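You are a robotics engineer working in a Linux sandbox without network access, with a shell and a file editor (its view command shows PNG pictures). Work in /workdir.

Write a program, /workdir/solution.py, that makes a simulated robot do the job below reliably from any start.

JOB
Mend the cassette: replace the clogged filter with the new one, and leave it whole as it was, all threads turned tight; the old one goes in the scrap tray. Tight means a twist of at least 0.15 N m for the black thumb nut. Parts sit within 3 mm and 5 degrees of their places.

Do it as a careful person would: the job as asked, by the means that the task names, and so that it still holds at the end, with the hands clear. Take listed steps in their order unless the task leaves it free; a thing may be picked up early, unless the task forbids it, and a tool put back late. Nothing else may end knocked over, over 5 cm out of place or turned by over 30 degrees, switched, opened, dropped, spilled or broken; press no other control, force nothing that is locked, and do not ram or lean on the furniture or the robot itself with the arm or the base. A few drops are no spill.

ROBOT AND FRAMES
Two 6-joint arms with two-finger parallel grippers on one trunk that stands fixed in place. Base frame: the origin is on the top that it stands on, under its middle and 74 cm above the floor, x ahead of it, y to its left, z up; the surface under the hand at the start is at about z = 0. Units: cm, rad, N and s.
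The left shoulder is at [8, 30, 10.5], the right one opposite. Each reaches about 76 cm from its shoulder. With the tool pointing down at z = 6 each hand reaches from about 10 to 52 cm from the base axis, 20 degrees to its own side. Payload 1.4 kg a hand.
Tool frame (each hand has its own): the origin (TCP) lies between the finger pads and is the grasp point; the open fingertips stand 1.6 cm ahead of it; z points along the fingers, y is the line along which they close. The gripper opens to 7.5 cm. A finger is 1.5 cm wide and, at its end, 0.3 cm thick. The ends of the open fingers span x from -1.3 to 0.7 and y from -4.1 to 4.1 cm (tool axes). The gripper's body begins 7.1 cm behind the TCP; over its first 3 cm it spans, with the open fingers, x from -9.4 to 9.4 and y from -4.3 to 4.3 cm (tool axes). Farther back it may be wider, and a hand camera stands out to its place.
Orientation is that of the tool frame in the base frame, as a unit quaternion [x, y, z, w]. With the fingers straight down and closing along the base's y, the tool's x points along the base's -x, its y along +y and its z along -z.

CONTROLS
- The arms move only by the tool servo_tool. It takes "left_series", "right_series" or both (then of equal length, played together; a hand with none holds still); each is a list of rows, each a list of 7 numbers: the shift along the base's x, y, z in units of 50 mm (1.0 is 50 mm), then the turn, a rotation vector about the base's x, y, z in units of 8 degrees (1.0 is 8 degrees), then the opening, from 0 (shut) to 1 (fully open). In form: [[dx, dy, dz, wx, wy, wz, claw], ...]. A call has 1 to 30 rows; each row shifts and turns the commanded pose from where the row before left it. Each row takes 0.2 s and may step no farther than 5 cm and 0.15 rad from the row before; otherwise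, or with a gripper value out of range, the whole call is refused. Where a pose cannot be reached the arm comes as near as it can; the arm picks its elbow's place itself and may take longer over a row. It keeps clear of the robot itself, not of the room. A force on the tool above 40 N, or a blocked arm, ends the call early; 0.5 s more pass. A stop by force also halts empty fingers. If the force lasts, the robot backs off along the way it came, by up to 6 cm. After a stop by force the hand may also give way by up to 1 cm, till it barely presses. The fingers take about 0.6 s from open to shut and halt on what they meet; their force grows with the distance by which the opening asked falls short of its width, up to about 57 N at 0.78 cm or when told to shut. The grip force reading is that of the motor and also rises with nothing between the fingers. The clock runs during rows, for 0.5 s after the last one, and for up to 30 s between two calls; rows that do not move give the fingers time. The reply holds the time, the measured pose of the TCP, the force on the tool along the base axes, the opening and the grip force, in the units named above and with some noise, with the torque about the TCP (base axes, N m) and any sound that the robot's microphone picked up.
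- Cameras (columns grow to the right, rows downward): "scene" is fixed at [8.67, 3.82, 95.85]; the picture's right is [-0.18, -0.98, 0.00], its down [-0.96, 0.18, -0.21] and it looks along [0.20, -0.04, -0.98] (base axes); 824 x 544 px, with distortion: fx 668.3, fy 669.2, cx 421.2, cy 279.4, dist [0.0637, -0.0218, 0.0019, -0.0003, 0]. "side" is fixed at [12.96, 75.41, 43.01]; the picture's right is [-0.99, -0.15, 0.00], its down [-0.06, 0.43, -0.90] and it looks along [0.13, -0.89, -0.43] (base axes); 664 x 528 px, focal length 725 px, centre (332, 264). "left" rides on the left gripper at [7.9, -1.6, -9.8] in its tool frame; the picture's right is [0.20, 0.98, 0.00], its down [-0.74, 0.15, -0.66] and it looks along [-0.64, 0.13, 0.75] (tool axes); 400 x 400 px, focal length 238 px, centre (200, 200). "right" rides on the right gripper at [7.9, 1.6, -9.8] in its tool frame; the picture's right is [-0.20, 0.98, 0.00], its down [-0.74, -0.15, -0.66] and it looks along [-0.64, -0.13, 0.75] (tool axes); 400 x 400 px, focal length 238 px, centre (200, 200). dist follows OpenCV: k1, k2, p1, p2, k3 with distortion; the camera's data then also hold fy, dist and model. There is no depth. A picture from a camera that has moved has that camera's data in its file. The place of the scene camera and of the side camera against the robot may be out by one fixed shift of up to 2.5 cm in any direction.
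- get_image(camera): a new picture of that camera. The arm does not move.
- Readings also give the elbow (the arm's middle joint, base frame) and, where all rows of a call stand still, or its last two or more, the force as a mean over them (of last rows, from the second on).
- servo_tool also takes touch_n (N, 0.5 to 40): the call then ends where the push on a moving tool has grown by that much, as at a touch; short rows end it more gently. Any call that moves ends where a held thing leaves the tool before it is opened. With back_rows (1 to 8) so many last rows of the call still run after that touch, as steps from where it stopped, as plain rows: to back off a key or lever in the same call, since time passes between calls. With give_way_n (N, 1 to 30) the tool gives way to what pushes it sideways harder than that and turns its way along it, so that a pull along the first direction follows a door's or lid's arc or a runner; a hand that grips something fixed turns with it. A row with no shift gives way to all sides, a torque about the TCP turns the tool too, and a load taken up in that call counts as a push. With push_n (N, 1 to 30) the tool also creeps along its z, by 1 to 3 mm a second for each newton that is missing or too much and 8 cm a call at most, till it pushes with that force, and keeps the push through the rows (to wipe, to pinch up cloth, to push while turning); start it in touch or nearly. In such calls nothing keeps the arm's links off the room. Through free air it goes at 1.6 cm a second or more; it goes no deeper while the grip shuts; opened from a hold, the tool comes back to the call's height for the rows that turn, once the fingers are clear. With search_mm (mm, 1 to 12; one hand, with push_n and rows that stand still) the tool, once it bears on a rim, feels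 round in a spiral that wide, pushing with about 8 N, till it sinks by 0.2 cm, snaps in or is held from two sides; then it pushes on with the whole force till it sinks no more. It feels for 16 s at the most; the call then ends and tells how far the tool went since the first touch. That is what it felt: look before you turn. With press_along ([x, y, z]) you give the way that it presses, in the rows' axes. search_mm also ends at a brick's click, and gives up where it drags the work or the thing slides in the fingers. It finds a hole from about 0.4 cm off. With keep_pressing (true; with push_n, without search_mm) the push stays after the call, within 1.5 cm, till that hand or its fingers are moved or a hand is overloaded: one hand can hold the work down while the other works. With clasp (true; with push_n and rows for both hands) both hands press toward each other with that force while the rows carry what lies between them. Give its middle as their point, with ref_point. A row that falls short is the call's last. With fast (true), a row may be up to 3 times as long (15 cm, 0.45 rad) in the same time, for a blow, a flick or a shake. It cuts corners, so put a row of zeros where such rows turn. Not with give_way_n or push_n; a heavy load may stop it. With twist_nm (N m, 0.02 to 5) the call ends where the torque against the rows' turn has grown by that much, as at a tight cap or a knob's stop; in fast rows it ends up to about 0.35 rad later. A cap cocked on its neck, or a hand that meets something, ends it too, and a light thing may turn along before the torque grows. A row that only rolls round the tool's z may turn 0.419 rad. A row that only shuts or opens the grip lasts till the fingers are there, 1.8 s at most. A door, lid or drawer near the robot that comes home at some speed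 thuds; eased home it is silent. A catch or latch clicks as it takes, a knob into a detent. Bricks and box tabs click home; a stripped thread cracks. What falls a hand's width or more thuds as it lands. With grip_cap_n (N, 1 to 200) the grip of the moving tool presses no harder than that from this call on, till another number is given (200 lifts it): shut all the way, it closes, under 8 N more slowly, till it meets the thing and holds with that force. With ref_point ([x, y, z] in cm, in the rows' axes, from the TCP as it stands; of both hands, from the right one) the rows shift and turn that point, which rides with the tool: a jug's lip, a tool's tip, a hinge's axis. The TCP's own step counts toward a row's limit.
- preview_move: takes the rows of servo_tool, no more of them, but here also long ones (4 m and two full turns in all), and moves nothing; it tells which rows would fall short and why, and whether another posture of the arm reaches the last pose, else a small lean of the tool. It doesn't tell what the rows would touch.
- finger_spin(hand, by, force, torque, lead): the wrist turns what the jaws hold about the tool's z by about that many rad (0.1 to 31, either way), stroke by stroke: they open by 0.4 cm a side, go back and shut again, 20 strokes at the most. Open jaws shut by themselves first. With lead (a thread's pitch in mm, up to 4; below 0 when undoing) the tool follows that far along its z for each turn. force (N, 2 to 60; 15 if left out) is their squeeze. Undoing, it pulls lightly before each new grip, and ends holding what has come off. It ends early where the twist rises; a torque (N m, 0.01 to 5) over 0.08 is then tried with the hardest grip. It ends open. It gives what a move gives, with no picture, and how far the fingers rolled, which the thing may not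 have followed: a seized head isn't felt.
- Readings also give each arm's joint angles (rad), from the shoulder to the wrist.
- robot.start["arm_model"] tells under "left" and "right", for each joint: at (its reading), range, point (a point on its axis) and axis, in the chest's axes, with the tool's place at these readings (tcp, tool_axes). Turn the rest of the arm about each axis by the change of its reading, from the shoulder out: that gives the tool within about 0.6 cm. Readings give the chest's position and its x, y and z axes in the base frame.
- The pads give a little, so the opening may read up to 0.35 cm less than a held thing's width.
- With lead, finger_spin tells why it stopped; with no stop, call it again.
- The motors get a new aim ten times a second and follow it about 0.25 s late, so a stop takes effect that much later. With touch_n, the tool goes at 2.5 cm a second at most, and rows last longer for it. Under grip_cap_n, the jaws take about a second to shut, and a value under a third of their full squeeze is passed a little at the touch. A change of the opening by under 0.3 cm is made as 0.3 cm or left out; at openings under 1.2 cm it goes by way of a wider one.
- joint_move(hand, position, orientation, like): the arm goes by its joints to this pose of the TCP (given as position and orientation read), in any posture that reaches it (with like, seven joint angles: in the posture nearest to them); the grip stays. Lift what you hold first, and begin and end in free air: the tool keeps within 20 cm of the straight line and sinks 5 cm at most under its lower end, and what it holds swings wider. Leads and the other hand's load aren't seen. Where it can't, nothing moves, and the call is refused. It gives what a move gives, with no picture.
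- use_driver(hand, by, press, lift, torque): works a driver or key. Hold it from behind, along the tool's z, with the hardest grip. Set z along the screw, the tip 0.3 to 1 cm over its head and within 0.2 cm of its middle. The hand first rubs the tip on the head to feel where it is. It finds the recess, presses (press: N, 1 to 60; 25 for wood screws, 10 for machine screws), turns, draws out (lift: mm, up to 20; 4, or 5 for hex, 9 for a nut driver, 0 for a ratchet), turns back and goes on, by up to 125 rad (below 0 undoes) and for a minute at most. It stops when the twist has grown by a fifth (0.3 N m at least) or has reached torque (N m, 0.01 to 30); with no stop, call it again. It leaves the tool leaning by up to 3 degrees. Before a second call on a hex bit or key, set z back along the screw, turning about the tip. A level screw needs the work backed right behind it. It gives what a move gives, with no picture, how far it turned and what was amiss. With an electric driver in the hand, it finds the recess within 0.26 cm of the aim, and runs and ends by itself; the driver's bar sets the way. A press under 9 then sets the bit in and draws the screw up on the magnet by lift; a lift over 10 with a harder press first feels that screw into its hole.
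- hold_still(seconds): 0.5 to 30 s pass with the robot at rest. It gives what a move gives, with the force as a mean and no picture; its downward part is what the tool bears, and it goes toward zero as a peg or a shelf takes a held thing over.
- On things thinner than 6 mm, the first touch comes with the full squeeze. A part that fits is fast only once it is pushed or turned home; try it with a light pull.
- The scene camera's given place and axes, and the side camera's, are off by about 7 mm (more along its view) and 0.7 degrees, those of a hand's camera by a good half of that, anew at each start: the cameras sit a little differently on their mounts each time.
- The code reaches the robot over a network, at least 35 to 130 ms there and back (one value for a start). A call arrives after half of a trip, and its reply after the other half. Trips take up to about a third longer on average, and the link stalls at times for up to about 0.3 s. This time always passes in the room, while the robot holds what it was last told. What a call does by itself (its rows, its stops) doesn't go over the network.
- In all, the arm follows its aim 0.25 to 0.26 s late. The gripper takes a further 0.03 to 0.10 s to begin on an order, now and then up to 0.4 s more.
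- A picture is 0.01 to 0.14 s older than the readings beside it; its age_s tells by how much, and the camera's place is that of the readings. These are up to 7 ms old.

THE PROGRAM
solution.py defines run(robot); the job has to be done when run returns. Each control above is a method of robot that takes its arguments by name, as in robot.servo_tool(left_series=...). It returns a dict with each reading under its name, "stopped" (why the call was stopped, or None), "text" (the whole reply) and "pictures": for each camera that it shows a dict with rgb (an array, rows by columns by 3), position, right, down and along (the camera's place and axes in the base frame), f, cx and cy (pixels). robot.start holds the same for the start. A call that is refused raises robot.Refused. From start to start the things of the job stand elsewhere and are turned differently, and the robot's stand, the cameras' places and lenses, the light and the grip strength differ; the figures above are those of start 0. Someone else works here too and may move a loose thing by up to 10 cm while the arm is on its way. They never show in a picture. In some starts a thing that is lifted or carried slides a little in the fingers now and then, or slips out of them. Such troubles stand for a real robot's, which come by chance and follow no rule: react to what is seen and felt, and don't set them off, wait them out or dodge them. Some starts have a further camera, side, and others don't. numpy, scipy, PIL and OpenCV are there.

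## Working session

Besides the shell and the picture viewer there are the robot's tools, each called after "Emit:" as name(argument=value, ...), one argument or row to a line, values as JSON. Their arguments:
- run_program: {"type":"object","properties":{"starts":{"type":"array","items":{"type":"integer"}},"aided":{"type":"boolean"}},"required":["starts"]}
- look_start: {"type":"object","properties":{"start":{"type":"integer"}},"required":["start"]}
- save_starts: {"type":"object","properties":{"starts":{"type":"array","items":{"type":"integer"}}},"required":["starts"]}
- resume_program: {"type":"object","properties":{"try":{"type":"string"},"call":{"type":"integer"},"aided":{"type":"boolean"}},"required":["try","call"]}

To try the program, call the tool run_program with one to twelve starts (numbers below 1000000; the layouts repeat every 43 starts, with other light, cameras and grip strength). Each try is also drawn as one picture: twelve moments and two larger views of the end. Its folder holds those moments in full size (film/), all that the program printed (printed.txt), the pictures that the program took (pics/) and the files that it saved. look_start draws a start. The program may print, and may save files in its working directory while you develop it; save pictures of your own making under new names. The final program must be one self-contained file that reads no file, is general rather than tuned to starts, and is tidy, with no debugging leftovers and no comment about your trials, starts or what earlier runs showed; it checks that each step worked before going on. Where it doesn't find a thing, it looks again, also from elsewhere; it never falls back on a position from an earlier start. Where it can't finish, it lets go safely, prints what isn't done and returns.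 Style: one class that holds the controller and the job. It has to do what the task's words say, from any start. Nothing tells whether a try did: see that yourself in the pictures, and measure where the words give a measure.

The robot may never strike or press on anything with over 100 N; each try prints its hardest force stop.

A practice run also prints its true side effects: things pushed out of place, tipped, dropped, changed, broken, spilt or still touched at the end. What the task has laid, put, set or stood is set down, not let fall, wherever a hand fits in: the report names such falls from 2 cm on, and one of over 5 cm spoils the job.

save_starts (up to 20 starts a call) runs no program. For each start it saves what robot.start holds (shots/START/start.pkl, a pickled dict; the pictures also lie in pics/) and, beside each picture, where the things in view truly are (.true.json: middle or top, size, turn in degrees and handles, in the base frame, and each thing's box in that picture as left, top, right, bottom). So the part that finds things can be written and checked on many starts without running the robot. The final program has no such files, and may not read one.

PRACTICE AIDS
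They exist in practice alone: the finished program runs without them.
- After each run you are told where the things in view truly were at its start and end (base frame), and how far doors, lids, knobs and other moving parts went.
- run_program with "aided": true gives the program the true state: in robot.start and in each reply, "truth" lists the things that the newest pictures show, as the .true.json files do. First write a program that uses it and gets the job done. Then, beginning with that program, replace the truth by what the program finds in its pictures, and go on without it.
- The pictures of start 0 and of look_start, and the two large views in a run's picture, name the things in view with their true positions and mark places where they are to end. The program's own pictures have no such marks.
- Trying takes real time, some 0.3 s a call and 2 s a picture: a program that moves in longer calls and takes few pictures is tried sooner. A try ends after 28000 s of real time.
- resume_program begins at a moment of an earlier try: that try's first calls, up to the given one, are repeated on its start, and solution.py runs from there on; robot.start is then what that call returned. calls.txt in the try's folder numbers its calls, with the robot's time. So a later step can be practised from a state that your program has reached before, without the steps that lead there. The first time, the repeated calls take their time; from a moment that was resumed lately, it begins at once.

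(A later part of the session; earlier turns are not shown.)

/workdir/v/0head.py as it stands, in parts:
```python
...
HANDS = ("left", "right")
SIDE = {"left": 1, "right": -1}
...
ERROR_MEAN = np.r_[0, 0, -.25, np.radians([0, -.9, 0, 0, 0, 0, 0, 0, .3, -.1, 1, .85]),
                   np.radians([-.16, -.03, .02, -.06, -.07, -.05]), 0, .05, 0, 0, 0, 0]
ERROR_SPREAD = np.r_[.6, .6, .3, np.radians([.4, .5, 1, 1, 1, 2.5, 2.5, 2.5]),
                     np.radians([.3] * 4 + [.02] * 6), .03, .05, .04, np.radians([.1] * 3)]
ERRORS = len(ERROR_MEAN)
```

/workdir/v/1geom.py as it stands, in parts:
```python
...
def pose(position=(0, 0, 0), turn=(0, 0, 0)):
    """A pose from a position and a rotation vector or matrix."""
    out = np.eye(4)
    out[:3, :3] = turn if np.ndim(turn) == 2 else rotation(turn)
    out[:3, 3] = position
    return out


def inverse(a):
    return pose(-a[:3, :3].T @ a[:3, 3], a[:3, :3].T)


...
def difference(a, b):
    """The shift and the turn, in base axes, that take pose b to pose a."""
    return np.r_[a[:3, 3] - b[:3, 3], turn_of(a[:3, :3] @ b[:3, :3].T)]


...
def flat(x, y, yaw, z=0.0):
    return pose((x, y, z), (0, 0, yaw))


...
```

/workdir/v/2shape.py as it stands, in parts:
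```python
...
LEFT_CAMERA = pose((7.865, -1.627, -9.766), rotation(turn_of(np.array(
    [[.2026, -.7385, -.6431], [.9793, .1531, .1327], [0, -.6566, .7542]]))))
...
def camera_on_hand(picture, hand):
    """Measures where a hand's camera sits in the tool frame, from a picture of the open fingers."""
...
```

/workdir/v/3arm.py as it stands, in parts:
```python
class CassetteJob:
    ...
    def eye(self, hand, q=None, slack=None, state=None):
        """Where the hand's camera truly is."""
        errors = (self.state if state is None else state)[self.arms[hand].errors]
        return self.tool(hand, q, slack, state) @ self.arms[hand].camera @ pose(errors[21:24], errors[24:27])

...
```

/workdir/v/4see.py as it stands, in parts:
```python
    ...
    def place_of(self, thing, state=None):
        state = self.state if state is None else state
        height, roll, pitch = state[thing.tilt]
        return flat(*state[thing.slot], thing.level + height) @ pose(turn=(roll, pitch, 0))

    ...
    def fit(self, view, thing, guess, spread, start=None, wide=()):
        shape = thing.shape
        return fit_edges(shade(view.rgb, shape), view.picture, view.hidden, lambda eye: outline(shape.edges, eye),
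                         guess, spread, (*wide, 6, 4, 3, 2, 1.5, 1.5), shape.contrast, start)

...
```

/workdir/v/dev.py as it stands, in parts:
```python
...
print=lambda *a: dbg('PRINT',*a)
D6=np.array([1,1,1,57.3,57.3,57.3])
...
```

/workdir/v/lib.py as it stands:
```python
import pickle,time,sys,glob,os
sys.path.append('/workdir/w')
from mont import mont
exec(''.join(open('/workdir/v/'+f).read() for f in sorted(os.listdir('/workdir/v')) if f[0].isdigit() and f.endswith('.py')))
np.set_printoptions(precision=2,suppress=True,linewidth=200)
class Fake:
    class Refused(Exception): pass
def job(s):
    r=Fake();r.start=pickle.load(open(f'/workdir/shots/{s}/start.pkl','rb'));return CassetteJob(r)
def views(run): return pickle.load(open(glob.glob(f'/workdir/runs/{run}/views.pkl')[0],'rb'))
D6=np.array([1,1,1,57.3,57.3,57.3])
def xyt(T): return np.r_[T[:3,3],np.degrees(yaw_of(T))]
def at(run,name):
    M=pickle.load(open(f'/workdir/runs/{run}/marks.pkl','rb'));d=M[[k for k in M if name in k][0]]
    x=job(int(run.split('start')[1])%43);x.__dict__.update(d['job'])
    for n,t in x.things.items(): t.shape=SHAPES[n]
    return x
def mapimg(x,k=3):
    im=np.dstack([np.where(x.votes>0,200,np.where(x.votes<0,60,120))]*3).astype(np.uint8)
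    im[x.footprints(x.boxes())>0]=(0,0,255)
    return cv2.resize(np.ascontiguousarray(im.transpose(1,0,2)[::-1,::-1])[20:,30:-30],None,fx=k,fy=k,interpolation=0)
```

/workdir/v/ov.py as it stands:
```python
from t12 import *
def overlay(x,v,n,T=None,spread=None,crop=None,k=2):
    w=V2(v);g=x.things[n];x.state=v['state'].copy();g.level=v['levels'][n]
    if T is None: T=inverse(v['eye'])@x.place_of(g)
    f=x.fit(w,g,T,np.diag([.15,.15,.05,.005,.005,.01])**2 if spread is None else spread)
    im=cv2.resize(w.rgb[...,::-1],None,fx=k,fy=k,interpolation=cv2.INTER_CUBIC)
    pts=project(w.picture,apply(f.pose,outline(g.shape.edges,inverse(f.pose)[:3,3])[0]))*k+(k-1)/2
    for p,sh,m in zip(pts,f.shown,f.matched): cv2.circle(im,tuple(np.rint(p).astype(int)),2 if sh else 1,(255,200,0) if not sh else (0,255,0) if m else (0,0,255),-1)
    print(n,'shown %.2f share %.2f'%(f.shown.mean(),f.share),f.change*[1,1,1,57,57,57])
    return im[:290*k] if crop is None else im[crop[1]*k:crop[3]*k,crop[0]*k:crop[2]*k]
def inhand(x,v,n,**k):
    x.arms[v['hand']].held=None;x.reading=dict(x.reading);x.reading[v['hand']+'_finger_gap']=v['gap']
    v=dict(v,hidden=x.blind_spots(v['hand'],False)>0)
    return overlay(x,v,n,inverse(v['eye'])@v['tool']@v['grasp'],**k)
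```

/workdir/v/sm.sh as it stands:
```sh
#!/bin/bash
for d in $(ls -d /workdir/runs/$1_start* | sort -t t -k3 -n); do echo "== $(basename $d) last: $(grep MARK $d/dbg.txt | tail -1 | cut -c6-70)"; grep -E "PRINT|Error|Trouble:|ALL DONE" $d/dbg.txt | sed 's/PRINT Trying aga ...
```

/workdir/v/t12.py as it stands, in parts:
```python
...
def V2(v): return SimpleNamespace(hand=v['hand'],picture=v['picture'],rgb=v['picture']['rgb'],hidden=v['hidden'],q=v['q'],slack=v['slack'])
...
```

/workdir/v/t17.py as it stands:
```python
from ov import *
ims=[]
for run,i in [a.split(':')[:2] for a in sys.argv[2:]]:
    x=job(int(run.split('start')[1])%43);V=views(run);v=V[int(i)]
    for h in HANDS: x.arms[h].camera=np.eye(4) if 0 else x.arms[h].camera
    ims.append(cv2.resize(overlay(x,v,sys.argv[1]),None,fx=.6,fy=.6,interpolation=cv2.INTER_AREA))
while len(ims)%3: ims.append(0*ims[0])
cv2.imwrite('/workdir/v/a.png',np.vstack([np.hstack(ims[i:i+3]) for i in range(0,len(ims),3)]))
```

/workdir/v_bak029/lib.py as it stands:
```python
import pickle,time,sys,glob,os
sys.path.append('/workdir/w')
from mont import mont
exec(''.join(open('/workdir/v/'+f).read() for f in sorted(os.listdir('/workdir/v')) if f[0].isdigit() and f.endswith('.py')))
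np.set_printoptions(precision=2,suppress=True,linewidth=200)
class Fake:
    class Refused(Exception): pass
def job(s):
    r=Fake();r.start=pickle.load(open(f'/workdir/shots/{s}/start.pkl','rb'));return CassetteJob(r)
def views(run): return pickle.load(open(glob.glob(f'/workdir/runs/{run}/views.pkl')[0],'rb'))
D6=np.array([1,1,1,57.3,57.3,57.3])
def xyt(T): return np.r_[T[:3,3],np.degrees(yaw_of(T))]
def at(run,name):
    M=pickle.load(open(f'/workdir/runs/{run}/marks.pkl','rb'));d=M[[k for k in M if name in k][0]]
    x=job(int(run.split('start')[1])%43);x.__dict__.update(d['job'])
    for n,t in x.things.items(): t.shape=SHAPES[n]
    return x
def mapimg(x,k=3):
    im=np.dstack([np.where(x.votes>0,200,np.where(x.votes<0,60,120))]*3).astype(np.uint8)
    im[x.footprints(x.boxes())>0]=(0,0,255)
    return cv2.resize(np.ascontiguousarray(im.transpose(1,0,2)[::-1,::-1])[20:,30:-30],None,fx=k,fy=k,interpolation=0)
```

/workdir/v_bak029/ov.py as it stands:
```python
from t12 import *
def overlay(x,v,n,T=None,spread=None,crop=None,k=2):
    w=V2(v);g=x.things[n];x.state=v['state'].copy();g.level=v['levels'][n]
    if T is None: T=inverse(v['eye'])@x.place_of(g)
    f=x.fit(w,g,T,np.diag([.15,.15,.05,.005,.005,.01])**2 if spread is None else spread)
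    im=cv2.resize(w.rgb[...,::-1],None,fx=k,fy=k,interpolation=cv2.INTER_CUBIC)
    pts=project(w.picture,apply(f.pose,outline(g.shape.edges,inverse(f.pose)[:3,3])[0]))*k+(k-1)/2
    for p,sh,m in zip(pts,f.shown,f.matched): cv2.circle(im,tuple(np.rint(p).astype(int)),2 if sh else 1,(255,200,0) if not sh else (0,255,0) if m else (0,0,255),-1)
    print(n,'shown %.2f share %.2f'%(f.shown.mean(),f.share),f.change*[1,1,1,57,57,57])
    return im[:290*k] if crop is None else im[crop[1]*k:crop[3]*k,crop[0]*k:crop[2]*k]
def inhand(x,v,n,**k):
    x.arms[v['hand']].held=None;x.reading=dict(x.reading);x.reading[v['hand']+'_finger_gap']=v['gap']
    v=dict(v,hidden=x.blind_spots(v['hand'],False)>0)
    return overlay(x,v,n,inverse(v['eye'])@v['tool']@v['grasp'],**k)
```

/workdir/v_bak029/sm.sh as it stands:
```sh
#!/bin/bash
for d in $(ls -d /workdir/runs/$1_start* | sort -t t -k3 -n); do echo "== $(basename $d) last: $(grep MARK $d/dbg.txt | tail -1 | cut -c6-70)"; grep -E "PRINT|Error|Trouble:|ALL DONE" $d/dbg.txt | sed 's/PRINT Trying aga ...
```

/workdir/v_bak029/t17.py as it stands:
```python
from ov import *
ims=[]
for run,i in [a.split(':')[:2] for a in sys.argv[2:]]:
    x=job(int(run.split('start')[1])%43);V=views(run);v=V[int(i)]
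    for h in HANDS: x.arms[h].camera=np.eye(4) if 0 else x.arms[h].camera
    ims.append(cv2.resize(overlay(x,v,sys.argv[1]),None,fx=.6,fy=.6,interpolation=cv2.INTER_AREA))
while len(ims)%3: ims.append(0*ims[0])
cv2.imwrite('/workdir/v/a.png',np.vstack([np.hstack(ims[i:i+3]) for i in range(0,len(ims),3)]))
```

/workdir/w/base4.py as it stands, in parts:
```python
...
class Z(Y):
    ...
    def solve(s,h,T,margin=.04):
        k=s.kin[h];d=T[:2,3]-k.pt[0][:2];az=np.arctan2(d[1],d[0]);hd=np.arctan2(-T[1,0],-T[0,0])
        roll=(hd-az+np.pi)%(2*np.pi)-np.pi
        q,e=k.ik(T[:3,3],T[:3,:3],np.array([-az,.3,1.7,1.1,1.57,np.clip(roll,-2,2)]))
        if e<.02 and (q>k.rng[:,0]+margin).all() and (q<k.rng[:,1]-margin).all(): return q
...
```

Emit:
run_program(
  starts=[2,7,12,26],
  aided=true,
)

```text
start 2: the program ran to its end; ended at 1510 s after 724 calls; force stops 0; side effects: none; picture: runs/032_start2/film.png
truly, at the start (base frame, cm): cassette frame middle [22.7, -4.9, 2.8], turned -82.0 degrees; carbon pad middle [22.7, -4.9, 0.7], turned -82.0 degrees; new filter middle [40.8, 18.0, 0.8], turned -45.0 degrees; dust screen middle [22.7, -4.9, 3.1], turned -82.0 degrees; grille middle [22.7, -4.9, 3.9], turned -82.0 degrees; black thumb nut middle [21.3, 5.0, 5.0], turned -82.0 degrees; black thumb nut middle [24.1, -14.8, 5.0], turned -82.0 degrees; clogged filter middle [22.7, -4.9, 1.9], turned -82.0 degrees; scrap tray top [26.6, -28.1, 0.4], turned -109.0 degrees; battery lid middle [38.7, 39.2, 1.7], turned -90.0 degrees; black battery middle [31.9, 37.0, 1.5], turned -90.0 degrees; black battery middle [31.9, 41.4, 1.5], turned -90.0 degrees; scrap tray middle [26.6, -28.1, 1.4], turned -109.0 degrees; parts board middle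 [32.9, 44.2, 0.8], turned -90.0 degrees; infrared window middle [25.3, 39.2, 1.4], turned -87.0 degrees; circuit board middle [35.9, 49.3, 2.1], turned -92.0 degrees
truly, at the end (base frame, cm): cassette frame middle [22.7, -5.0, 2.8], turned -82.0 degrees; carbon pad middle [22.7, -5.0, 0.7], turned -82.0 degrees; new filter middle [22.8, -5.0, 1.9], turned -82.0 degrees; dust screen middle [22.7, -5.1, 3.1], turned -82.0 degrees; grille middle [22.7, -5.1, 3.9], turned -82.0 degrees; black thumb nut middle [21.4, 4.9, 5.0], turned 174.0 degrees; black thumb nut middle [24.1, -14.9, 5.0], turned -168.0 degrees; clogged filter middle [27.8, -28.6, 1.2], turned 161.0 degrees; scrap tray top [26.6, -28.1, 0.4], turned -109.0 degrees; scrap tray middle [26.6, -28.1, 1.4], turned -109.0 degrees; infrared window middle [25.3, 39.2, 1.4], turned -87.0 degrees; black battery middle [31.9, 37.0, 1.5], turned -90.0 degrees; parts board middle [32.9, 44.2, 0.8], turned -90.0 degrees

start 7: the program ran to its end; ended at 1521 s after 736 calls; force stops 0; side effects: fc screen is still touched; picture: runs/032_start7/film.png
truly, at the start (base frame, cm): cassette frame middle [41.6, -1.2, 2.8], turned -117.0 degrees; carbon pad middle [41.6, -1.2, 0.7], turned -117.0 degrees; new filter middle [20.1, -1.0, 0.8], turned 172.0 degrees; dust screen middle [41.6, -1.2, 3.1], turned -117.0 degrees; grille middle [41.6, -1.2, 3.9], turned -117.0 degrees; black thumb nut middle [46.1, 7.7, 5.0], turned -117.0 degrees; black thumb nut middle [37.1, -10.2, 5.0], turned -117.0 degrees; clogged filter middle [41.6, -1.2, 1.9], turned -117.0 degrees; scrap tray top [36.2, -29.6, 0.4], turned -129.0 degrees; battery lid middle [38.7, 29.2, 1.7], turned -90.0 degrees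; scrap tray middle [36.2, -29.6, 1.4], turned -129.0 degrees; black battery middle [31.9, 31.4, 1.5], turned -90.0 degrees; black battery middle [31.9, 27.0, 1.5], turned -90.0 degrees; parts board middle [32.9, 34.2, 0.8], turned -90.0 degrees; circuit board middle [35.9, 39.3, 2.1], turned -92.0 degrees; infrared window middle [25.3, 29.2, 1.4], turned -87.0 degrees
truly, at the end (base frame, cm): cassette frame middle [35.4, -2.8, 2.8], turned -85.0 degrees; carbon pad middle [35.4, -2.9, 0.7], turned -85.0 degrees; new filter middle [35.5, -2.8, 1.9], turned 95.0 degrees; dust screen middle [35.8, -3.5, 7.3], turned -85.0 degrees; grille middle [27.8, -38.0, 0.4], turned 142.0 degrees; black thumb nut middle [25.8, 4.9, 0.7], turned -177.0 degrees; black thumb nut middle [25.0, -47.3, 0.7], turned -149.0 degrees; clogged filter middle [36.0, -29.9, 1.2], turned 141.0 degrees; scrap tray top [36.2, -29.6, 0.4], turned -129.0 degrees; infrared window middle [25.3, 29.2, 1.4], turned -87.0 degrees; black battery middle [31.9, 31.4, 1.5], turned -90.0 degrees; black battery middle [31.9, 27.0, 1.5], turned -90.0 degrees; key mat middle [26.1, 39.4, 1.2], turned -90.0 degrees; parts board middle [32.9, 34.2, 0.8], turned -90.0 degrees; battery lid middle [38.7, 29.2, 1.7], turned -90.0 degrees; circuit board middle [35.9, 39.3, 2.1], turned -92.0 degrees

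start 12: the program ran to its end; ended at 1520 s after 765 calls; force stops 1, the hardest at 45 N; side effects: none; picture: runs/032_start12/film.png
truly, at the start (base frame, cm): cassette frame middle [16.0, 1.9, 2.8], turned -51.0 degrees; carbon pad middle [16.0, 1.9, 0.7], turned -51.0 degrees; new filter middle [20.3, 21.5, 0.8], turned 171.0 degrees; dust screen middle [16.0, 1.9, 3.1], turned -51.0 degrees; grille middle [16.0, 1.9, 3.9], turned -51.0 degrees; black thumb nut middle [9.7, 9.7, 5.0], turned -51.0 degrees; black thumb nut middle [22.2, -5.9, 5.0], turned -51.0 degrees; scrap tray top [24.7, -20.2, 0.4], turned -63.0 degrees; battery lid middle [33.7, 44.2, 1.7], turned -90.0 degrees; black battery middle [26.9, 42.0, 1.5], turned -90.0 degrees; scrap tray middle [24.7, -20.2, 1.4], turned -63.0 degrees; black battery middle [26.9, 46.4, 1.5], turned -90.0 degrees; parts board middle [27.9, 49.2, 0.8], turned -90.0 degrees; filter cassette leaflet middle [56.3, 9.2, 13.3], turned -102.0 degrees; infrared window middle [20.3, 44.2, 1.4], turned -87.0 degrees; circuit board middle [30.9, 54.3, 2.1], turned -92.0 degrees
truly, at the end (base frame, cm): cassette frame middle [16.2, 1.8, 2.8], turned -53.0 degrees; carbon pad middle [16.2, 1.8, 0.7], turned -52.0 degrees; new filter middle [16.2, 1.8, 1.9], turned 127.0 degrees; dust screen middle [16.2, 1.8, 3.1], turned -52.0 degrees; grille middle [16.2, 1.8, 3.9], turned -52.0 degrees; black thumb nut middle [10.1, 9.8, 5.0], turned -76.0 degrees; black thumb nut middle [22.3, -6.1, 5.0], turned -151.0 degrees; clogged filter middle [24.6, -20.0, 1.2], turned -153.0 degrees; scrap tray top [24.7, -20.2, 0.4], turned -63.0 degrees; scrap tray middle [24.7, -20.2, 1.4], turned -63.0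 degrees; black battery middle [26.9, 42.0, 1.5], turned -90.0 degrees; infrared window middle [20.3, 44.2, 1.4], turned -87.0 degrees; black battery middle [26.9, 46.4, 1.5], turned -90.0 degrees; battery lid middle [33.7, 44.2, 1.7], turned -90.0 degrees; parts board middle [27.9, 49.2, 0.8], turned -90.0 degrees; key mat middle [21.1, 54.4, 1.2], turned -90.0 degrees

start 26: the program ran to its end; ended at 1432 s after 717 calls; force stops 0; side effects: none; picture: runs/032_start26/film.png
truly, at the start (base frame, cm): cassette frame middle [40.3, 3.8, 2.8], turned -62.0 degrees; carbon pad middle [40.3, 3.8, 0.7], turned -62.0 degrees; new filter middle [26.8, 15.7, 0.8], turned 91.0 degrees; dust screen middle [40.3, 3.8, 3.1], turned -62.0 degrees; grille middle [40.3, 3.8, 3.9], turned -62.0 degrees; black thumb nut middle [35.6, 12.6, 5.0], turned -62.0 degrees; black thumb nut middle [45.1, -5.0, 5.0], turned -62.0 degrees; clogged filter middle [40.3, 3.8, 1.9], turned -62.0 degrees; scrap tray top [15.3, -2.0, 0.4], turned -170.0 degrees; battery lid middle [38.7, 39.2, 1.7], turned -90.0 degrees; black battery middle [31.9, 37.0, 1.5], turned -90.0 degrees; black battery middle [31.9, 41.4, 1.5], turned -90.0 degrees; parts board middle [32.9, 44.2, 0.8], turned -90.0 degrees; infrared window middle [25.3, 39.2, 1.4], turned -87.0 degrees; circuit board middle [35.9, 49.3, 2.1], turned -92.0 degrees; key mat middle [26.1, 49.4, 1.2], turned -90.0 degrees
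truly, at the end (base frame, cm): cassette frame middle [40.5, 3.8, 2.8], turned -63.0 degrees; carbon pad middle [40.5, 3.8, 0.7], turned -63.0 degrees; new filter middle [40.5, 3.8, 1.9], turned 117.0 degrees; dust screen middle [40.5, 3.8, 3.1], turned -63.0 degrees; grille middle [40.5, 3.8, 3.9], turned -63.0 degrees; black thumb nut middle [35.9, 12.7, 5.0], turned 147.0 degrees; black thumb nut middle [45.1, -5.1, 5.0], turned 167.0 degrees; clogged filter middle [15.6, -1.9, 1.2], turned -80.0 degrees; scrap tray top [15.3, -2.0, 0.4], turned -170.0 degrees; black battery middle [31.9, 37.0, 1.5], turned -90.0 degrees; infrared window middle [25.3, 39.2, 1.4], turned -87.0 degrees; black battery middle [31.9, 41.4, 1.5], turned -90.0 degrees; battery lid middle [38.7, 39.2, 1.7], turned -90.0 degrees; parts board middle [32.9, 44.2, 0.8], turned -90.0 degrees; key mat middle [26.1, 49.4, 1.2], turned -90.0 degrees; circuit board middle [35.9, 49.3, 2.1], turned -92.0 degrees
```

```bash
cd /workdir/v; ./sm.sh 032; grep -h '!!' ../runs/032_start*/dbg.txt | grep -v "torque grew" | cut -c1-220; sed -n '/MARK put in the new filter/,$p' ../runs/032_start7/dbg.txt | cut -c1-150 | head -60
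```

```text
== 032_start2 last: put the cassette back in its place call 723 t 1506.20 cpu 26.71 2
      2 the new filter did not go home.
      1 ALL DONE
== 032_start7 last: put in the new filter call 587 t 1148.00 cpu 41.11 22:01:24
      3 the grille was not where it had been.
      1 something is under the grille.
      1 something is under the screen.
      1 the new filter did not go home.
      6 the screen did not go home.
      1 <run_path>.Trouble: the screen did not go home
== 032_start12 last: put the cassette back in its place call 764 t 1515.90 cpu 28.04 2
      1 the clogged filter was not where it had been.
      1 the left hand did not get its grip.
      1 ALL DONE
== 032_start26 last: put the cassette back in its place call 716 t 1427.20 cpu 27.36 2
      1 the right hand did not arrive (it lags behind).
      1 ALL DONE
   !! 369 707.80 {'stopped': 'stopped in row 6 (left hand): the force on the tool passed its limit at 45 N (the readings are from after the stop); the commanded pose is now the measured one'}
   !! 434 835.80 {'right hand out of reach, approached as far as the arm can': 'row 5 (row 5: the arm would meet the other arm; short by 0.7 cm and 0.017 rad)', 'the right forearm leant on something, up to 5 N': ''}
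   !! 468 899.50 {'right hand out of reach, approached as far as the arm can': 'row 3 (row 3: the arm would meet the other arm; short by 0.4 cm and 0.017 rad)', 'the right forearm leant on something, up to 6 N': ''}
MARK put in the new filter call 587 t 1148.00 cpu 41.11 22:01:24
build_in screen @ 587 1148.00
 take screen .. @ 587 1148.00
     learn 127 shown 0.85 share 0.97 u 8 [-0.09  0.17  0.19  0.03 -0.04  0.51]
  recognise view screen -> 0.17
  grasp right [ 14.91 -13.94   1.55 151.97] 5.60 20 @ 590 1153.80
   settle right [ 14.91 -13.94   3.05 151.97] 0.20 -> 0.17
   descend right [ 14.91 -13.94   1.85 151.97] 0.40 -> 0.09
   settle right [ 14.91 -13.94   1.85 151.97] 0.15 -> 0.10
   descend right [ 14.91 -13.94   1.3  151.97] -> 0.36
    grasp 128 True [-0.07  0.03 -0.02  0.07  0.07 -0.02]
 locate right new filter 2 @ 600 1171.40
    grasp 129 True [ 0.01 -0.   -0.01 -0.03  0.02  0.03]
     learn 129 shown 0.53 share 1.00 u 5 [-0.55 -0.08  0.03 -0.   -0.03  0.34]
  recognise view new filter -> 0.52
 guide_home right [34.07 -3.75  2.7  92.46] 2.90 @ 604 1181.30
    grasp 130 True [-0.    0.01  0.   -0.   -0.05  0.02]
  settle right [ 34.1   -3.68   7.53 -87.57] 0.08 -> 0.07
  descend right [ 34.1   -3.68   6.68 -87.57] -> 0.45
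     grasp 131 True [-0.01  0.    0.01  0.02  0.37 -0.  ]
  sunk right [ 34.1   -3.68   6.68 -87.57] -> False
  stir right [ 34.1   -3.68   6.68 -87.57] @ 613 1198.20
      grasp 132 True [ 0.01 -0.01  0.01 -0.09 -0.24 -0.01]
   sunk right [ 34.1   -3.68   6.68 -87.57] -> False
      grasp 133 True [ 0.01  0.    0.   -0.03 -0.53  0.13]
   sunk right [ 34.1   -3.68   6.68 -87.57] -> False
      grasp 134 True [-0.01 -0.    0.02  0.15  0.12  0.01]
   sunk right [ 34.1   -3.68   6.68 -87.57] -> False
PRINT Trying again: the screen did not go home.
build_in screen @ 620 1220.00
 take screen .. @ 620 1220.00
 locate right new filter 2 @ 620 1220.00
    grasp 135 True [ 0.   -0.    0.    0.13  0.03  0.03]
     learn 135 shown 0.55 share 1.00 u 2 [-0.06 -0.01 -0.01  0.05  0.03 -0.07]
  recognise view new filter -> 0.03
 guide_home right [34.07 -3.77  2.7  92.46] 2.90 @ 622 1222.80
    grasp 136 True [-0.01  0.01  0.   -0.16 -0.04 -0.  ]
  settle right [ 34.1   -3.7    7.49 -87.73] 0.08 -> 0.11
  descend right [ 34.1   -3.7    6.64 -87.73] -> 0.44
     grasp 137 True [ 0.   -0.   -0.01 -0.13  0.08 -0.  ]
  sunk right [ 34.1   -3.7    6.64 -87.73] -> False
  stir right [ 34.1   -3.7    6.64 -87.73] @ 632 1241.90
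      grasp 138 True [ 0.01  0.    0.02 -0.01 -0.31 -0.03]
   sunk right [ 34.1   -3.7    6.64 -87.73] -> False
      grasp 139 True [-0.   -0.    0.01  0.16 -0.12  0.04]
   sunk right [ 34.1   -3.7    6.64 -87.73] -> False
      grasp 140 True [ 0.   -0.    0.01 -0.13  0.14  0.02]
   sunk right [ 34.1   -3.7    6.64 -87.73] -> False
PRINT Trying again: the screen did not go home.
build_in screen @ 639 1263.70
 take screen .. @ 639 1263.70
 locate right new filter 2 @ 639 1263.70
 find new filter @ 639 1263.70
  locate right new filter 1 @ 639 1263.70
  locate left new filter 1 @ 639 1263.70
      learn 141 shown 1.00 share 0.87 u 8 [ 0.11 -0.2   0.12 -0.12  0.06 -0.85]
   recognise view new filter -> 0.10
 guide_home right [34.14 -3.74  2.7  92.21] 2.90 @ 642 1272.20
    grasp 142 True [-0.   -0.    0.01  0.13  0.02 -0.05]
  settle right [ 34.17  -3.67   7.45 -87.96] 0.08 -> 0.06
```

```bash
cd /workdir/v && sed -n '/MARK put the clogged/,/MARK put in the new/p' ../runs/032_start7/dbg.txt | cut -c1-150 | grep -v settle; python3 t17.py "new filter" 032_start7:129 032_start7:130 032_start7:131 032_start7:135 032_start7:141 032_start7:126
```

```text
MARK put the clogged filter in the scrap tray call 517 t 993.30 cpu 38.28 21:59:27
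build_in new filter @ 517 993.30
 take new filter .. @ 517 993.30
     learn 108 shown 0.89 share 1.00 u 4 [ 0.46 -0.01  0.05  0.11 -0.09  1.31]
  recognise view new filter -> 0.54
  grasp right [ 18.79  -1.59   2.   -10.73] 5 20 @ 521 1003.70
   descend right [ 18.79  -1.59   2.   -10.73] 0.40 -> -0.01
    grasp 109 True [ 0.01 -0.03  0.01  0.27 -0.07  0.17]
 locate right frame 2 @ 532 1022.40
    grasp 110 True [-0.   -0.01  0.02 -0.05  0.12  0.06]
     learn 110 shown 0.50 share 0.97 u 6 [-0.65 -0.13 -0.07  0.15  0.05  0.76]
  recognise view frame -> 0.68
    grasp 111 True [ 0.    0.    0.01  0.45  0.12 -0.01]
     learn 111 shown 0.71 share 0.95 u 2 [ 0.   -0.   -0.06 -0.1  -0.05 -0.  ]
  recognise view frame -> 0.95
 guide_home right [ 33.65  -2.69   1.1  -87.92] 1.60 @ 538 1033.80
    grasp 112 True [ 0.    0.01 -0.03  0.29 -0.25 -0.02]
  descend right [ 33.71  -2.68   4.2  -88.12] -> 0.34
     grasp 113 True [-0.02  0.    0.    0.04  0.95  0.01]
  sunk right [ 33.71  -2.68   4.2  -88.12] -> False
  stir right [ 33.71  -2.68   4.2  -88.12] @ 549 1056.10
      grasp 114 True [-0.02  0.01 -0.01  0.36  0.86 -0.1 ]
   sunk right [ 33.71  -2.68   4.2  -88.12] -> False
      grasp 115 True [-0.06 -0.01  0.01 -0.22  2.78 -0.06]
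   sunk right [ 33.71  -2.68   4.2  -88.12] -> False
      grasp 116 True [-0.    0.   -0.01 -0.11  0.12 -0.03]
   sunk right [ 33.71  -2.68   4.2  -88.12] -> True
  descend right [ 33.71  -2.62   3.   -87.94] -> 0.97
     grasp 117 True [-0.1   0.01 -0.03 -0.04  4.35 -0.14]
  sunk right [ 33.71  -2.62   3.1  -87.94] -> False
  stir right [ 33.71  -2.62   3.   -87.94] @ 557 1079.70
      grasp 118 True [-0.01 -0.    0.   -0.17  0.48 -0.04]
   sunk right [ 33.71  -2.62   3.   -87.94] -> False
      grasp 119 True [ 0.3  -0.04  0.13 -0.61  1.12  0.26]
   sunk right [ 33.71  -2.62   3.   -87.94] -> False
      grasp 120 True [ 0.05  0.01  0.06  0.01 -4.48  0.13]
   sunk right [ 33.71  -2.62   3.   -87.94] -> False
PRINT Trying again: the new filter did not go home.
build_in new filter @ 566 1105.10
 take new filter .. @ 566 1105.10
 locate right frame 2 @ 566 1105.10
    grasp 121 True [-0.12 -0.01  0.01 -0.12  0.1   0.03]
     learn 121 shown 0.70 share 0.97 u 1 [ 0.    0.    0.01 -0.17  0.05 -0.  ]
  recognise view frame -> 0.43
    grasp 122 True [-0.15  0.02 -0.07 -0.05 -0.85 -0.25]
     learn 122 shown 0.54 share 0.92 u 3 [ 0.14  0.01 -0.09  0.17  0.02 -0.03]
  recognise view frame -> 0.70
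 guide_home right [ 34.    -3.29   1.1  -88.01] 1.60 @ 571 1118.10
    grasp 123 True [ 0.    0.01 -0.02  0.22 -0.23 -0.08]
  descend right [ 34.04  -3.23   4.14 -88.08] -> 0.24
     grasp 124 True [ 0.03  0.    0.01 -0.   -1.52  0.03]
  sunk right [ 34.04  -3.23   4.14 -88.08] -> False
  stir right [ 34.04  -3.23   4.14 -88.08] @ 579 1132.50
      grasp 125 True [ 0.   -0.    0.   -0.14 -0.07  0.  ]
   sunk right [ 34.04  -3.23   4.14 -88.08] -> True
  descend right [ 34.04  -3.25   2.92 -88.12] -> 0.19
     grasp 126 True [ 0.26 -0.03  0.08 -0.16  0.52  0.26]
  sunk right [ 34.04  -3.25   3.02 -88.12] -> True
    truth [('casse', 35.4, -2.9, 2.8, -85.0, 0), ('dust ', 16.4, -13.9, 0.4, 155.0, 0), ('grill', 27.8, -38.0, 0.4, 142.0, 0), ('black', 25.8, 4.9, 0.
MARK put in the new filter call 587 t 1148.00 cpu 41.11 22:01:24
new filter shown 0.53 share 1.00 [-0.53 -0.08  0.02  0.04 -0.01  0.34]
new filter shown 0.00 share 0.00 [0. 0. 0. 0. 0. 0.]
new filter shown 0.00 share 0.00 [0. 0. 0. 0. 0. 0.]
new filter shown 0.55 share 1.00 [-0.08 -0.01 -0.01  0.06 -0.01 -0.08]
new filter shown 1.00 share 0.87 [ 0.12 -0.2   0.1  -0.13 -0.14 -0.82]
new filter shown 0.28 share 0.00 [-0.01  0.    0.    0.   -0.    0.01]
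```

View /workdir/v/a.png

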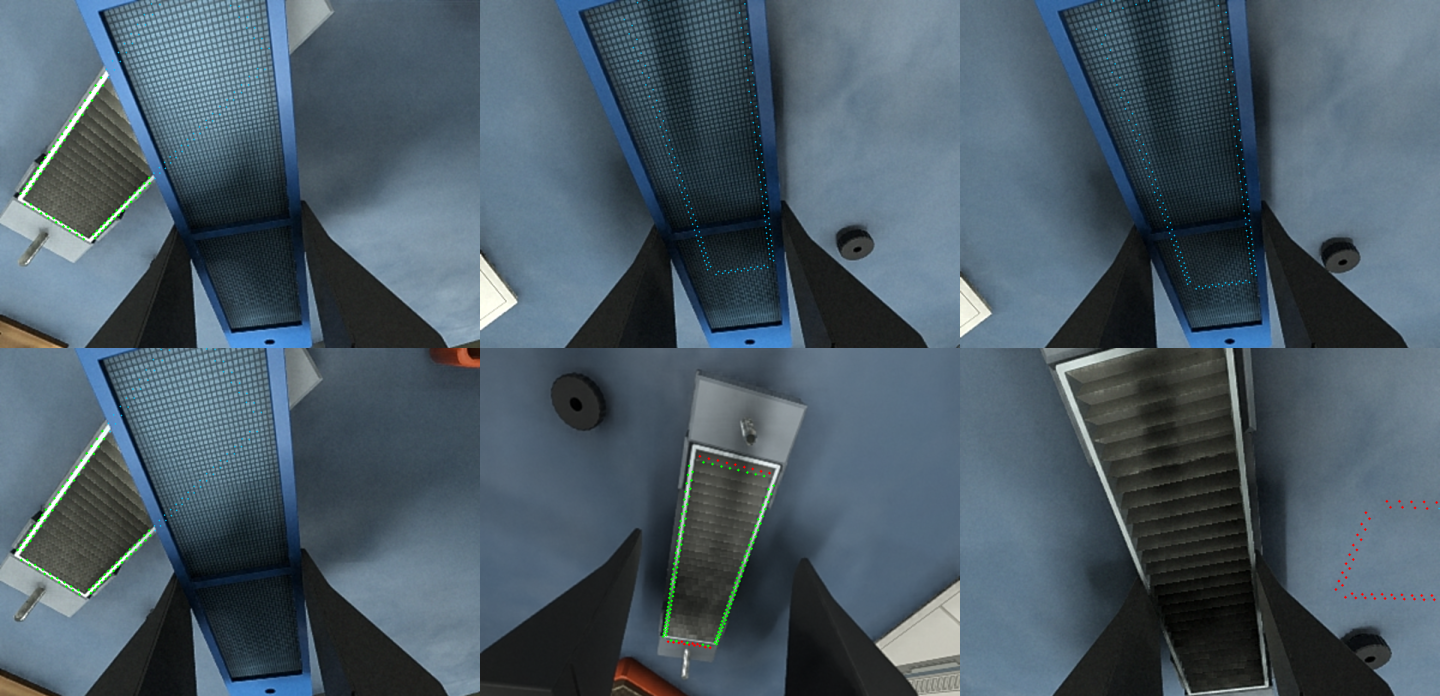

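```bash
cd /workdir/v && sed -n '1,/MARK take off the left nut/p' ../runs/032_start7/dbg.txt | cut -c1-130 | grep -E "learn|None|PRINT|MARK|descend|shift|grasp r|grasp l" | head -70
```

```text
     learn 10 shown 0.96 share 0.99 u 3 [-3.37 -1.77  0.26 -0.89 -0.35 -4.47]
 recognise view grille -> None
    learn 12 shown 0.98 share 0.96 u 5 [ 0.84  0.6   0.32  0.27 -4.07  3.03]
    learn 13 shown 1.00 share 0.85 u 11 [-0.59  0.03  0.08  0.18 -0.3   0.06]
    learn 14 shown 1.00 share 0.98 u 6 [-0.32  0.08 -0.11  0.36 -0.16 -0.05]
    learn 15 shown 0.97 share 0.95 u 7 [ 0.15 -0.08  0.04  0.1  -0.03  0.01]
    learn 16 shown 0.99 share 0.99 u 4 [ 0.11 -0.05 -0.   -0.09  0.02  0.03]
     learn 33 shown 1.00 share 1.00 u 8 [-0.25 -0.2   0.01  0.73  0.11  0.1 ]
  recognise view tray -> None
     learn 35 shown 0.85 share 1.00 u 7 [ 0.29  0.78 -0.2  -0.07 -0.47 -0.53]
MARK find the cassette, the new filter and the tray call 79 t 149.30 cpu 12.19 21:46:35
     learn 36 shown 1.00 share 0.99 u 2 [ 0.   -0.   -0.08  0.03 -0.05 -0.  ]
shift_cassette [33.  -3.   1.6] @ 81 154.20
    learn 37 shown 0.89 share 0.98 u 4 [-0.    0.   -0.1   0.26  0.03 -0.  ]
 grasp right [  40.3    -1.24    3.85 -121.09] 5.60 40 @ 84 157.60
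  descend right [  40.3    -1.24    3.85 -121.09] 0.40 -> 0.17
 descend right [ 33.28  -3.01   3.75 -89.3 ] -> 0.12
      learn 38 shown 1.00 share 0.98 u 2 [-0.27 -0.49  0.06 -0.    0.06 -0.09]
    learn 39 shown 1.00 share 0.98 u 10 [-0.04  0.3   0.06  0.28  0.33  0.03]
    learn 40 shown 1.00 share 0.98 u 17 [-0.    0.3   0.02  0.16  0.07 -0.19]
    learn 41 shown 0.99 share 0.96 u 13 [-0.21  0.08  0.06  0.09  0.2   0.1 ]
    learn 42 shown 1.00 share 0.96 u 3 [-0.   -0.   -0.06  0.06  0.3  -0.  ]
    learn 43 shown 1.00 share 0.99 u 1 [-0.    0.    0.02  0.04  0.08  0.  ]
    learn 44 shown 0.86 share 0.98 u 1 [-0.   -0.    0.04 -0.01 -0.03 -0.  ]
MARK bring the cassette between the hands call 114 t 218.10 cpu 16.32 21:47:38
     learn 45 shown 0.51 share 0.96 u 1 [-0.    0.   -0.02  0.04  0.14 -0.  ]
  grasp right [ 34.26 -12.86   6.15 153.94] 2.60 10 @ 118 227.70
   descend right [ 34.26 -12.86   6.15 153.94] 0.40 -> -0.13
    learn 46 shown 0.35 share 1.00 u 2 [-0.   -0.   -0.11  0.09 -0.12  0.  ]
PRINT Trying again: the grille was not where it had been.
     learn 47 shown 0.96 share 0.98 u 1 [-0.    0.    0.01  0.11  0.04  0.  ]
     learn 48 shown 1.00 share 0.96 u 22 [ 0.12  0.18 -0.02 -0.01  0.11 -0.03]
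shift_cassette [33.  -3.   1.6] @ 138 261.80
    learn 49 shown 0.89 share 0.98 u 2 [ 0.    0.   -0.05  0.08  0.07  0.  ]
 grasp right [ 33.12  -3.08   3.8  -89.35] 5.60 40 @ 141 267.40
  descend right [ 33.12  -3.08   3.8  -89.35] 0.40 -> -0.05
 descend right [ 33.09  -3.07   3.7  -88.78] -> 0.09
      learn 50 shown 1.00 share 0.99 u 2 [-0.13 -0.22  0.05 -0.01 -0.05  0.17]
    learn 51 shown 1.00 share 0.99 u 3 [-0.05  0.1   0.07 -0.04  0.06 -0.3 ]
    learn 52 shown 1.00 share 0.98 u 6 [ 0.03 -0.08  0.05 -0.04  0.1   0.15]
    learn 53 shown 0.99 share 0.96 u 6 [-0.09  0.04 -0.02  0.12  0.04  0.02]
    learn 54 shown 1.00 share 0.96 u 1 [-0.    0.   -0.02  0.04  0.17  0.  ]
    learn 55 shown 1.00 share 0.99 u 1 [ 0.   -0.    0.05 -0.02 -0.08 -0.  ]
    learn 56 shown 1.00 share 0.98 u 13 [ 0.17 -0.22  0.03 -0.14  0.13 -0.05]
     learn 57 shown 0.54 share 0.96 u 1 [-0.    0.    0.05 -0.02 -0.06 -0.  ]
  grasp right [ 34.27 -12.8    6.15 154.02] 2.60 10 @ 172 328.60
   descend right [ 34.27 -12.8    6.15 154.02] 0.40 -> 0.00
    learn 58 shown 0.35 share 1.00 u 1 [-0.   -0.   -0.07  0.14 -0.06  0.  ]
PRINT Trying again: the grille was not where it had been.
     learn 59 shown 0.96 share 0.98 u 0 [ 0.    0.   -0.01  0.1   0.01 -0.  ]
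     learn 60 shown 1.00 share 0.98 u 1 [ 0.   -0.   -0.03  0.1   0.01 -0.  ]
    learn 61 shown 1.00 share 0.98 u 3 [-0.16  0.04  0.06 -0.03  0.09 -0.07]
    learn 62 shown 1.00 share 0.98 u 3 [ 0.03 -0.06 -0.02 -0.03 -0.01  0.02]
    learn 63 shown 0.99 share 0.96 u 2 [ 0.   -0.02 -0.04  0.14  0.02  0.09]
    learn 64 shown 1.00 share 0.96 u 1 [-0.   -0.    0.    0.12  0.09 -0.  ]
    learn 65 shown 1.00 share 0.99 u 0 [ 0.   -0.    0.    0.04  0.01 -0.  ]
    learn 66 shown 1.00 share 0.98 u 3 [ 0.01 -0.06 -0.03  0.08  0.14  0.06]
     learn 67 shown 0.55 share 0.97 u 1 [-0.    0.    0.04 -0.01 -0.01  0.  ]
  grasp right [ 34.35 -12.8    6.15 153.94] 2.60 10 @ 208 402.90
   descend right [ 34.35 -12.8    6.15 153.94] 0.40 -> -0.05
    learn 68 shown 0.35 share 1.00 u 0 [-0.    0.   -0.   -0.01  0.02 -0.  ]
PRINT Trying again: the grille was not where it had been.
     learn 69 shown 0.96 share 0.98 u 0 [ 0.    0.    0.    0.02  0.02 -0.  ]
     learn 70 shown 1.00 share 0.99 u 1 [ 0.   -0.   -0.03  0.06 -0.03 -0.  ]
    learn 71 shown 1.00 share 0.98 u 1 [-0.02  0.05  0.05 -0.01  0.02 -0.07]
    learn 72 shown 1.00 share 0.98 u 3 [ 0.05 -0.05 -0.04 -0.02 -0.06  0.07]
    learn 73 shown 1.00 share 0.96 u 2 [-0.03 -0.01 -0.01  0.1   0.05  0.09]
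    learn 74 shown 1.00 share 0.96 u 0 [ 0.   -0.   -0.01  0.08  0.09 -0.  ]
    learn 75 shown 1.00 share 0.98 u 0 [-0.   -0.   -0.    0.02 -0.   -0.  ]
    learn 76 shown 1.00 share 0.98 u 1 [ 0.01 -0.02  0.03 -0.01  0.06 -0.01]
```

```bash
cd /workdir/v && cat > t25.py <<'E'
# batch fit of the arm errors to free 6-DOF fits of the grille
from t12 import *
from scipy.optimize import least_squares
run=sys.argv[1];V=views(run);x=at(run,'find the');g=x.things['grille']
print([ (h,camera_on_hand(x.arms[h].lens,h)[1],difference(x.arms[h].camera,np.diag([1,SIDE[h],1,1])@LEFT_CAMERA@np.diag([SIDE[h],1,1,1]))*D6) for h in HANDS])
groups=[list(map(int,a.split(','))) for a in sys.argv[2:]];obs=[]
for k,G in enumerate(groups):
  for i in G:
    v=V[i];w=V2(v);st=V[i+1]['state'];x.state=st.copy();guess=inverse(x.eye(w.hand,w.q,w.slack))@x.place_of(g)
    S=np.diag([.5,.5,.5,.03,.03,.03])**2
    f=max((x.fit(w,g,guess@pose((d*1.3,0,0)),S) for d in(0,-1,1,-2,2)),key=lambda f:f.share)
    obs.append((k,i,w,f,st[g.slot]))
n=2*ERRORS
def res(p,show=False):
    st=x.state.copy();st[:n]=p[:n];out=[(p[:n]-np.r_[ERROR_MEAN,ERROR_MEAN])/np.r_[ERROR_SPREAD,ERROR_SPREAD]]
    for k,i,w,f,_ in obs:
        d=difference(inverse(inverse(x.eye(w.hand,w.q,w.slack,st))@flat(*p[n+3*k:n+3*k+3],3.5))@f.pose,np.eye(4))
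        C=f.spread+np.diag([.025,.025,.03,.003,.002,.001])**2;r=np.linalg.solve(np.linalg.cholesky(C),d);out.append(r)
        if show: print(i,w.hand,'sh %.2f %.2f'%(f.shown.mean(),f.share),'u %.0f'%(r@r),d*D6,'q',w.q,w.slack.round(0))
    return np.concatenate(out)
p0=np.r_[V[groups[-1][-1]]['state'][:n],np.concatenate([[o[4] for o in obs if o[0]==k][-1] for k in range(len(groups))])]
s=least_squares(res,p0,loss='soft_l1',f_scale=2,x_scale=np.r_[ERROR_SPREAD,ERROR_SPREAD,[1,1,.05]*len(groups)],max_nfev=12);res(s.x,True)
z=(s.x[:n]-np.r_[ERROR_MEAN,ERROR_MEAN])/np.r_[ERROR_SPREAD,ERROR_SPREAD];print(z.reshape(2,-1).round(1))
print(((p0[:n]-np.r_[ERROR_MEAN,ERROR_MEAN])/np.r_[ERROR_SPREAD,ERROR_SPREAD]).reshape(2,-1).round(1))
E
python3 t25.py 032_start7 10,12,13,14,15,16,36,37 38,39,40,41,42,43,44,45
```

```text
[('left', np.float64(1.0), array([-0.24, -0.01,  0.14,  0.1 , -0.34,  0.1 ])), ('right', np.float64(0.9247311827956989), array([ 0.23,  0.03,  0.46,  0.09,  0.25, -0.01]))]
10 left sh 0.96 0.99 u 478 [-0.53 -0.11  0.05  1.38  0.56  0.39] q [0.69 0.6  0.93 1.42 1.54 1.77] [ 1.  1. -1.  1. -1.  1.]
12 right sh 0.98 0.96 u 406 [ 0.21 -0.43 -0.06  0.39  0.46  0.39] q [ 0.84  0.7   1.01  1.44  1.56 -1.76] [ 1. -1.  1. -1. -1. -1.]
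13 right sh 1.00 0.96 u 657 [-0.07 -0.64 -0.04 -0.51  0.43  0.38] q [0.59 0.63 0.84 1.41 1.52 1.07] [-1. -0. -1.  1. -1.  1.]
14 left sh 1.00 0.98 u 119 [ 0.04 -0.19 -0.07  1.13  0.6   0.37] q [ 0.73  0.38  1.24  1.32  1.59 -1.41] [ 1.  1. -1.  1.  1. -1.]
15 left sh 0.97 0.95 u 480 [-0.49  0.16  0.01  1.52  0.49  0.32] q [0.74 0.63 0.83 1.48 1.56 0.17] [ 1.  1. -1.  1. -1.  1.]
16 left sh 0.99 0.99 u 863 [-0.73  0.08  0.07  1.42  0.52  0.35] q [0.69 0.7  0.76 1.48 1.54 1.7 ] [-1.  1. -1.  0. -1.  1.]
36 right sh 1.00 0.99 u 129 [ 0.04 -0.24 -0.    0.08 -0.16  0.36] q [ 0.66  0.61  1.12  1.34  1.53 -0.42] [ 1.  1. -1.  1. -1.  1.]
37 right sh 0.47 0.04 u 48470 [-6.57  3.76 -0.03 -0.6   0.32 33.86] q [ 0.7   0.86  0.71  1.4   1.5  -0.38] [ 1.  1. -1.  1. -1.  1.]
38 right sh 1.00 0.98 u 25 [-0.04 -0.11 -0.    0.28 -0.07  0.  ] q [ 0.75  0.39  1.48  1.2   1.53 -0.89] [-1. -1.  1.  1.  1. -1.]
39 left sh 1.00 0.98 u 248 [ 0.35 -0.07  0.15  0.42 -1.28 -0.06] q [ 0.82  0.64  1.09  1.41  1.55 -0.76] [ 1.  1. -1.  1. -1. -1.]
40 left sh 1.00 0.98 u 277 [-0.36  0.01  0.17  1.59 -0.19 -0.13] q [0.7  0.49 1.07 1.4  1.55 0.16] [-1. -1. -1. -1.  1.  1.]
41 left sh 0.99 0.96 u 589 [ 0.5  -0.32 -0.07  1.8  -0.43  0.07] q [0.78 0.25 1.42 1.27 1.53 1.29] [ 1. -1.  1. -1. -1.  1.]
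42 right sh 1.00 0.96 u 225 [-0.13 -0.36 -0.03  0.2   0.21 -0.11] q [0.69 0.59 1.03 1.45 1.54 0.62] [ 1.  1. -1.  1. -1.  1.]
43 right sh 1.00 0.99 u 40 [-0.06 -0.14 -0.03  0.34  0.01  0.04] q [ 0.74  0.41  1.44  1.23  1.54 -0.9 ] [ 1. -1.  1. -1. -1. -1.]
44 right sh 0.86 0.98 u 105 [ 0.23 -0.13 -0.06  0.25 -0.02 -0.13] q [ 0.75  0.2   1.47  1.41  1.54 -1.94] [ 1. -1.  1.  1. -1. -1.]
45 right sh 0.51 0.96 u 515 [-0.1   0.58 -0.02  0.33  0.   -0.04] q [0.43 0.32 1.61 1.17 1.54 0.83] [-1.  1.  1. -1.  1.  1.]
[[-0.5  2.2  0.  -0.9  0.2  3.8  0.2  0.3  0.6  0.5  5.3 -0.1 -0.4 -0.3  0.5 -0.6  0.1  0.3  0.6  0.5 -0.3 -0.6  0.2  0.1 -0.5  0.2  0.4]
 [-1.1 -0.5  1.8  0.2 -0.5  0.7  1.   1.2  1.   0.5 -1.6 -0.3  0.3 -0.6  0.6 -0.4  0.1 -0.4 -0.2 -0.5  0.   1.6 -0.4 -0.3 -0.6  0.9 -0.9]]
[[ 1.   2.6  0.2 -1.   0.5  3.7  0.4  0.2  0.   0.4  2.  -0.1 -0.5 -0.4  0.5 -0.7  0.1  0.4  0.6  0.5 -0.4 -0.6  0.2  0.1 -0.4  0.1  0.5]
 [-0.3 -0.   2.   0.1 -0.4  0.1  1.2  0.9  1.   0.5  1.3 -0.3  0.3 -0.7  0.6 -0.4  0.  -0.3 -0.1 -0.5  0.1  1.8 -0.5 -0.4 -0.6  1.  -0.8]]
```

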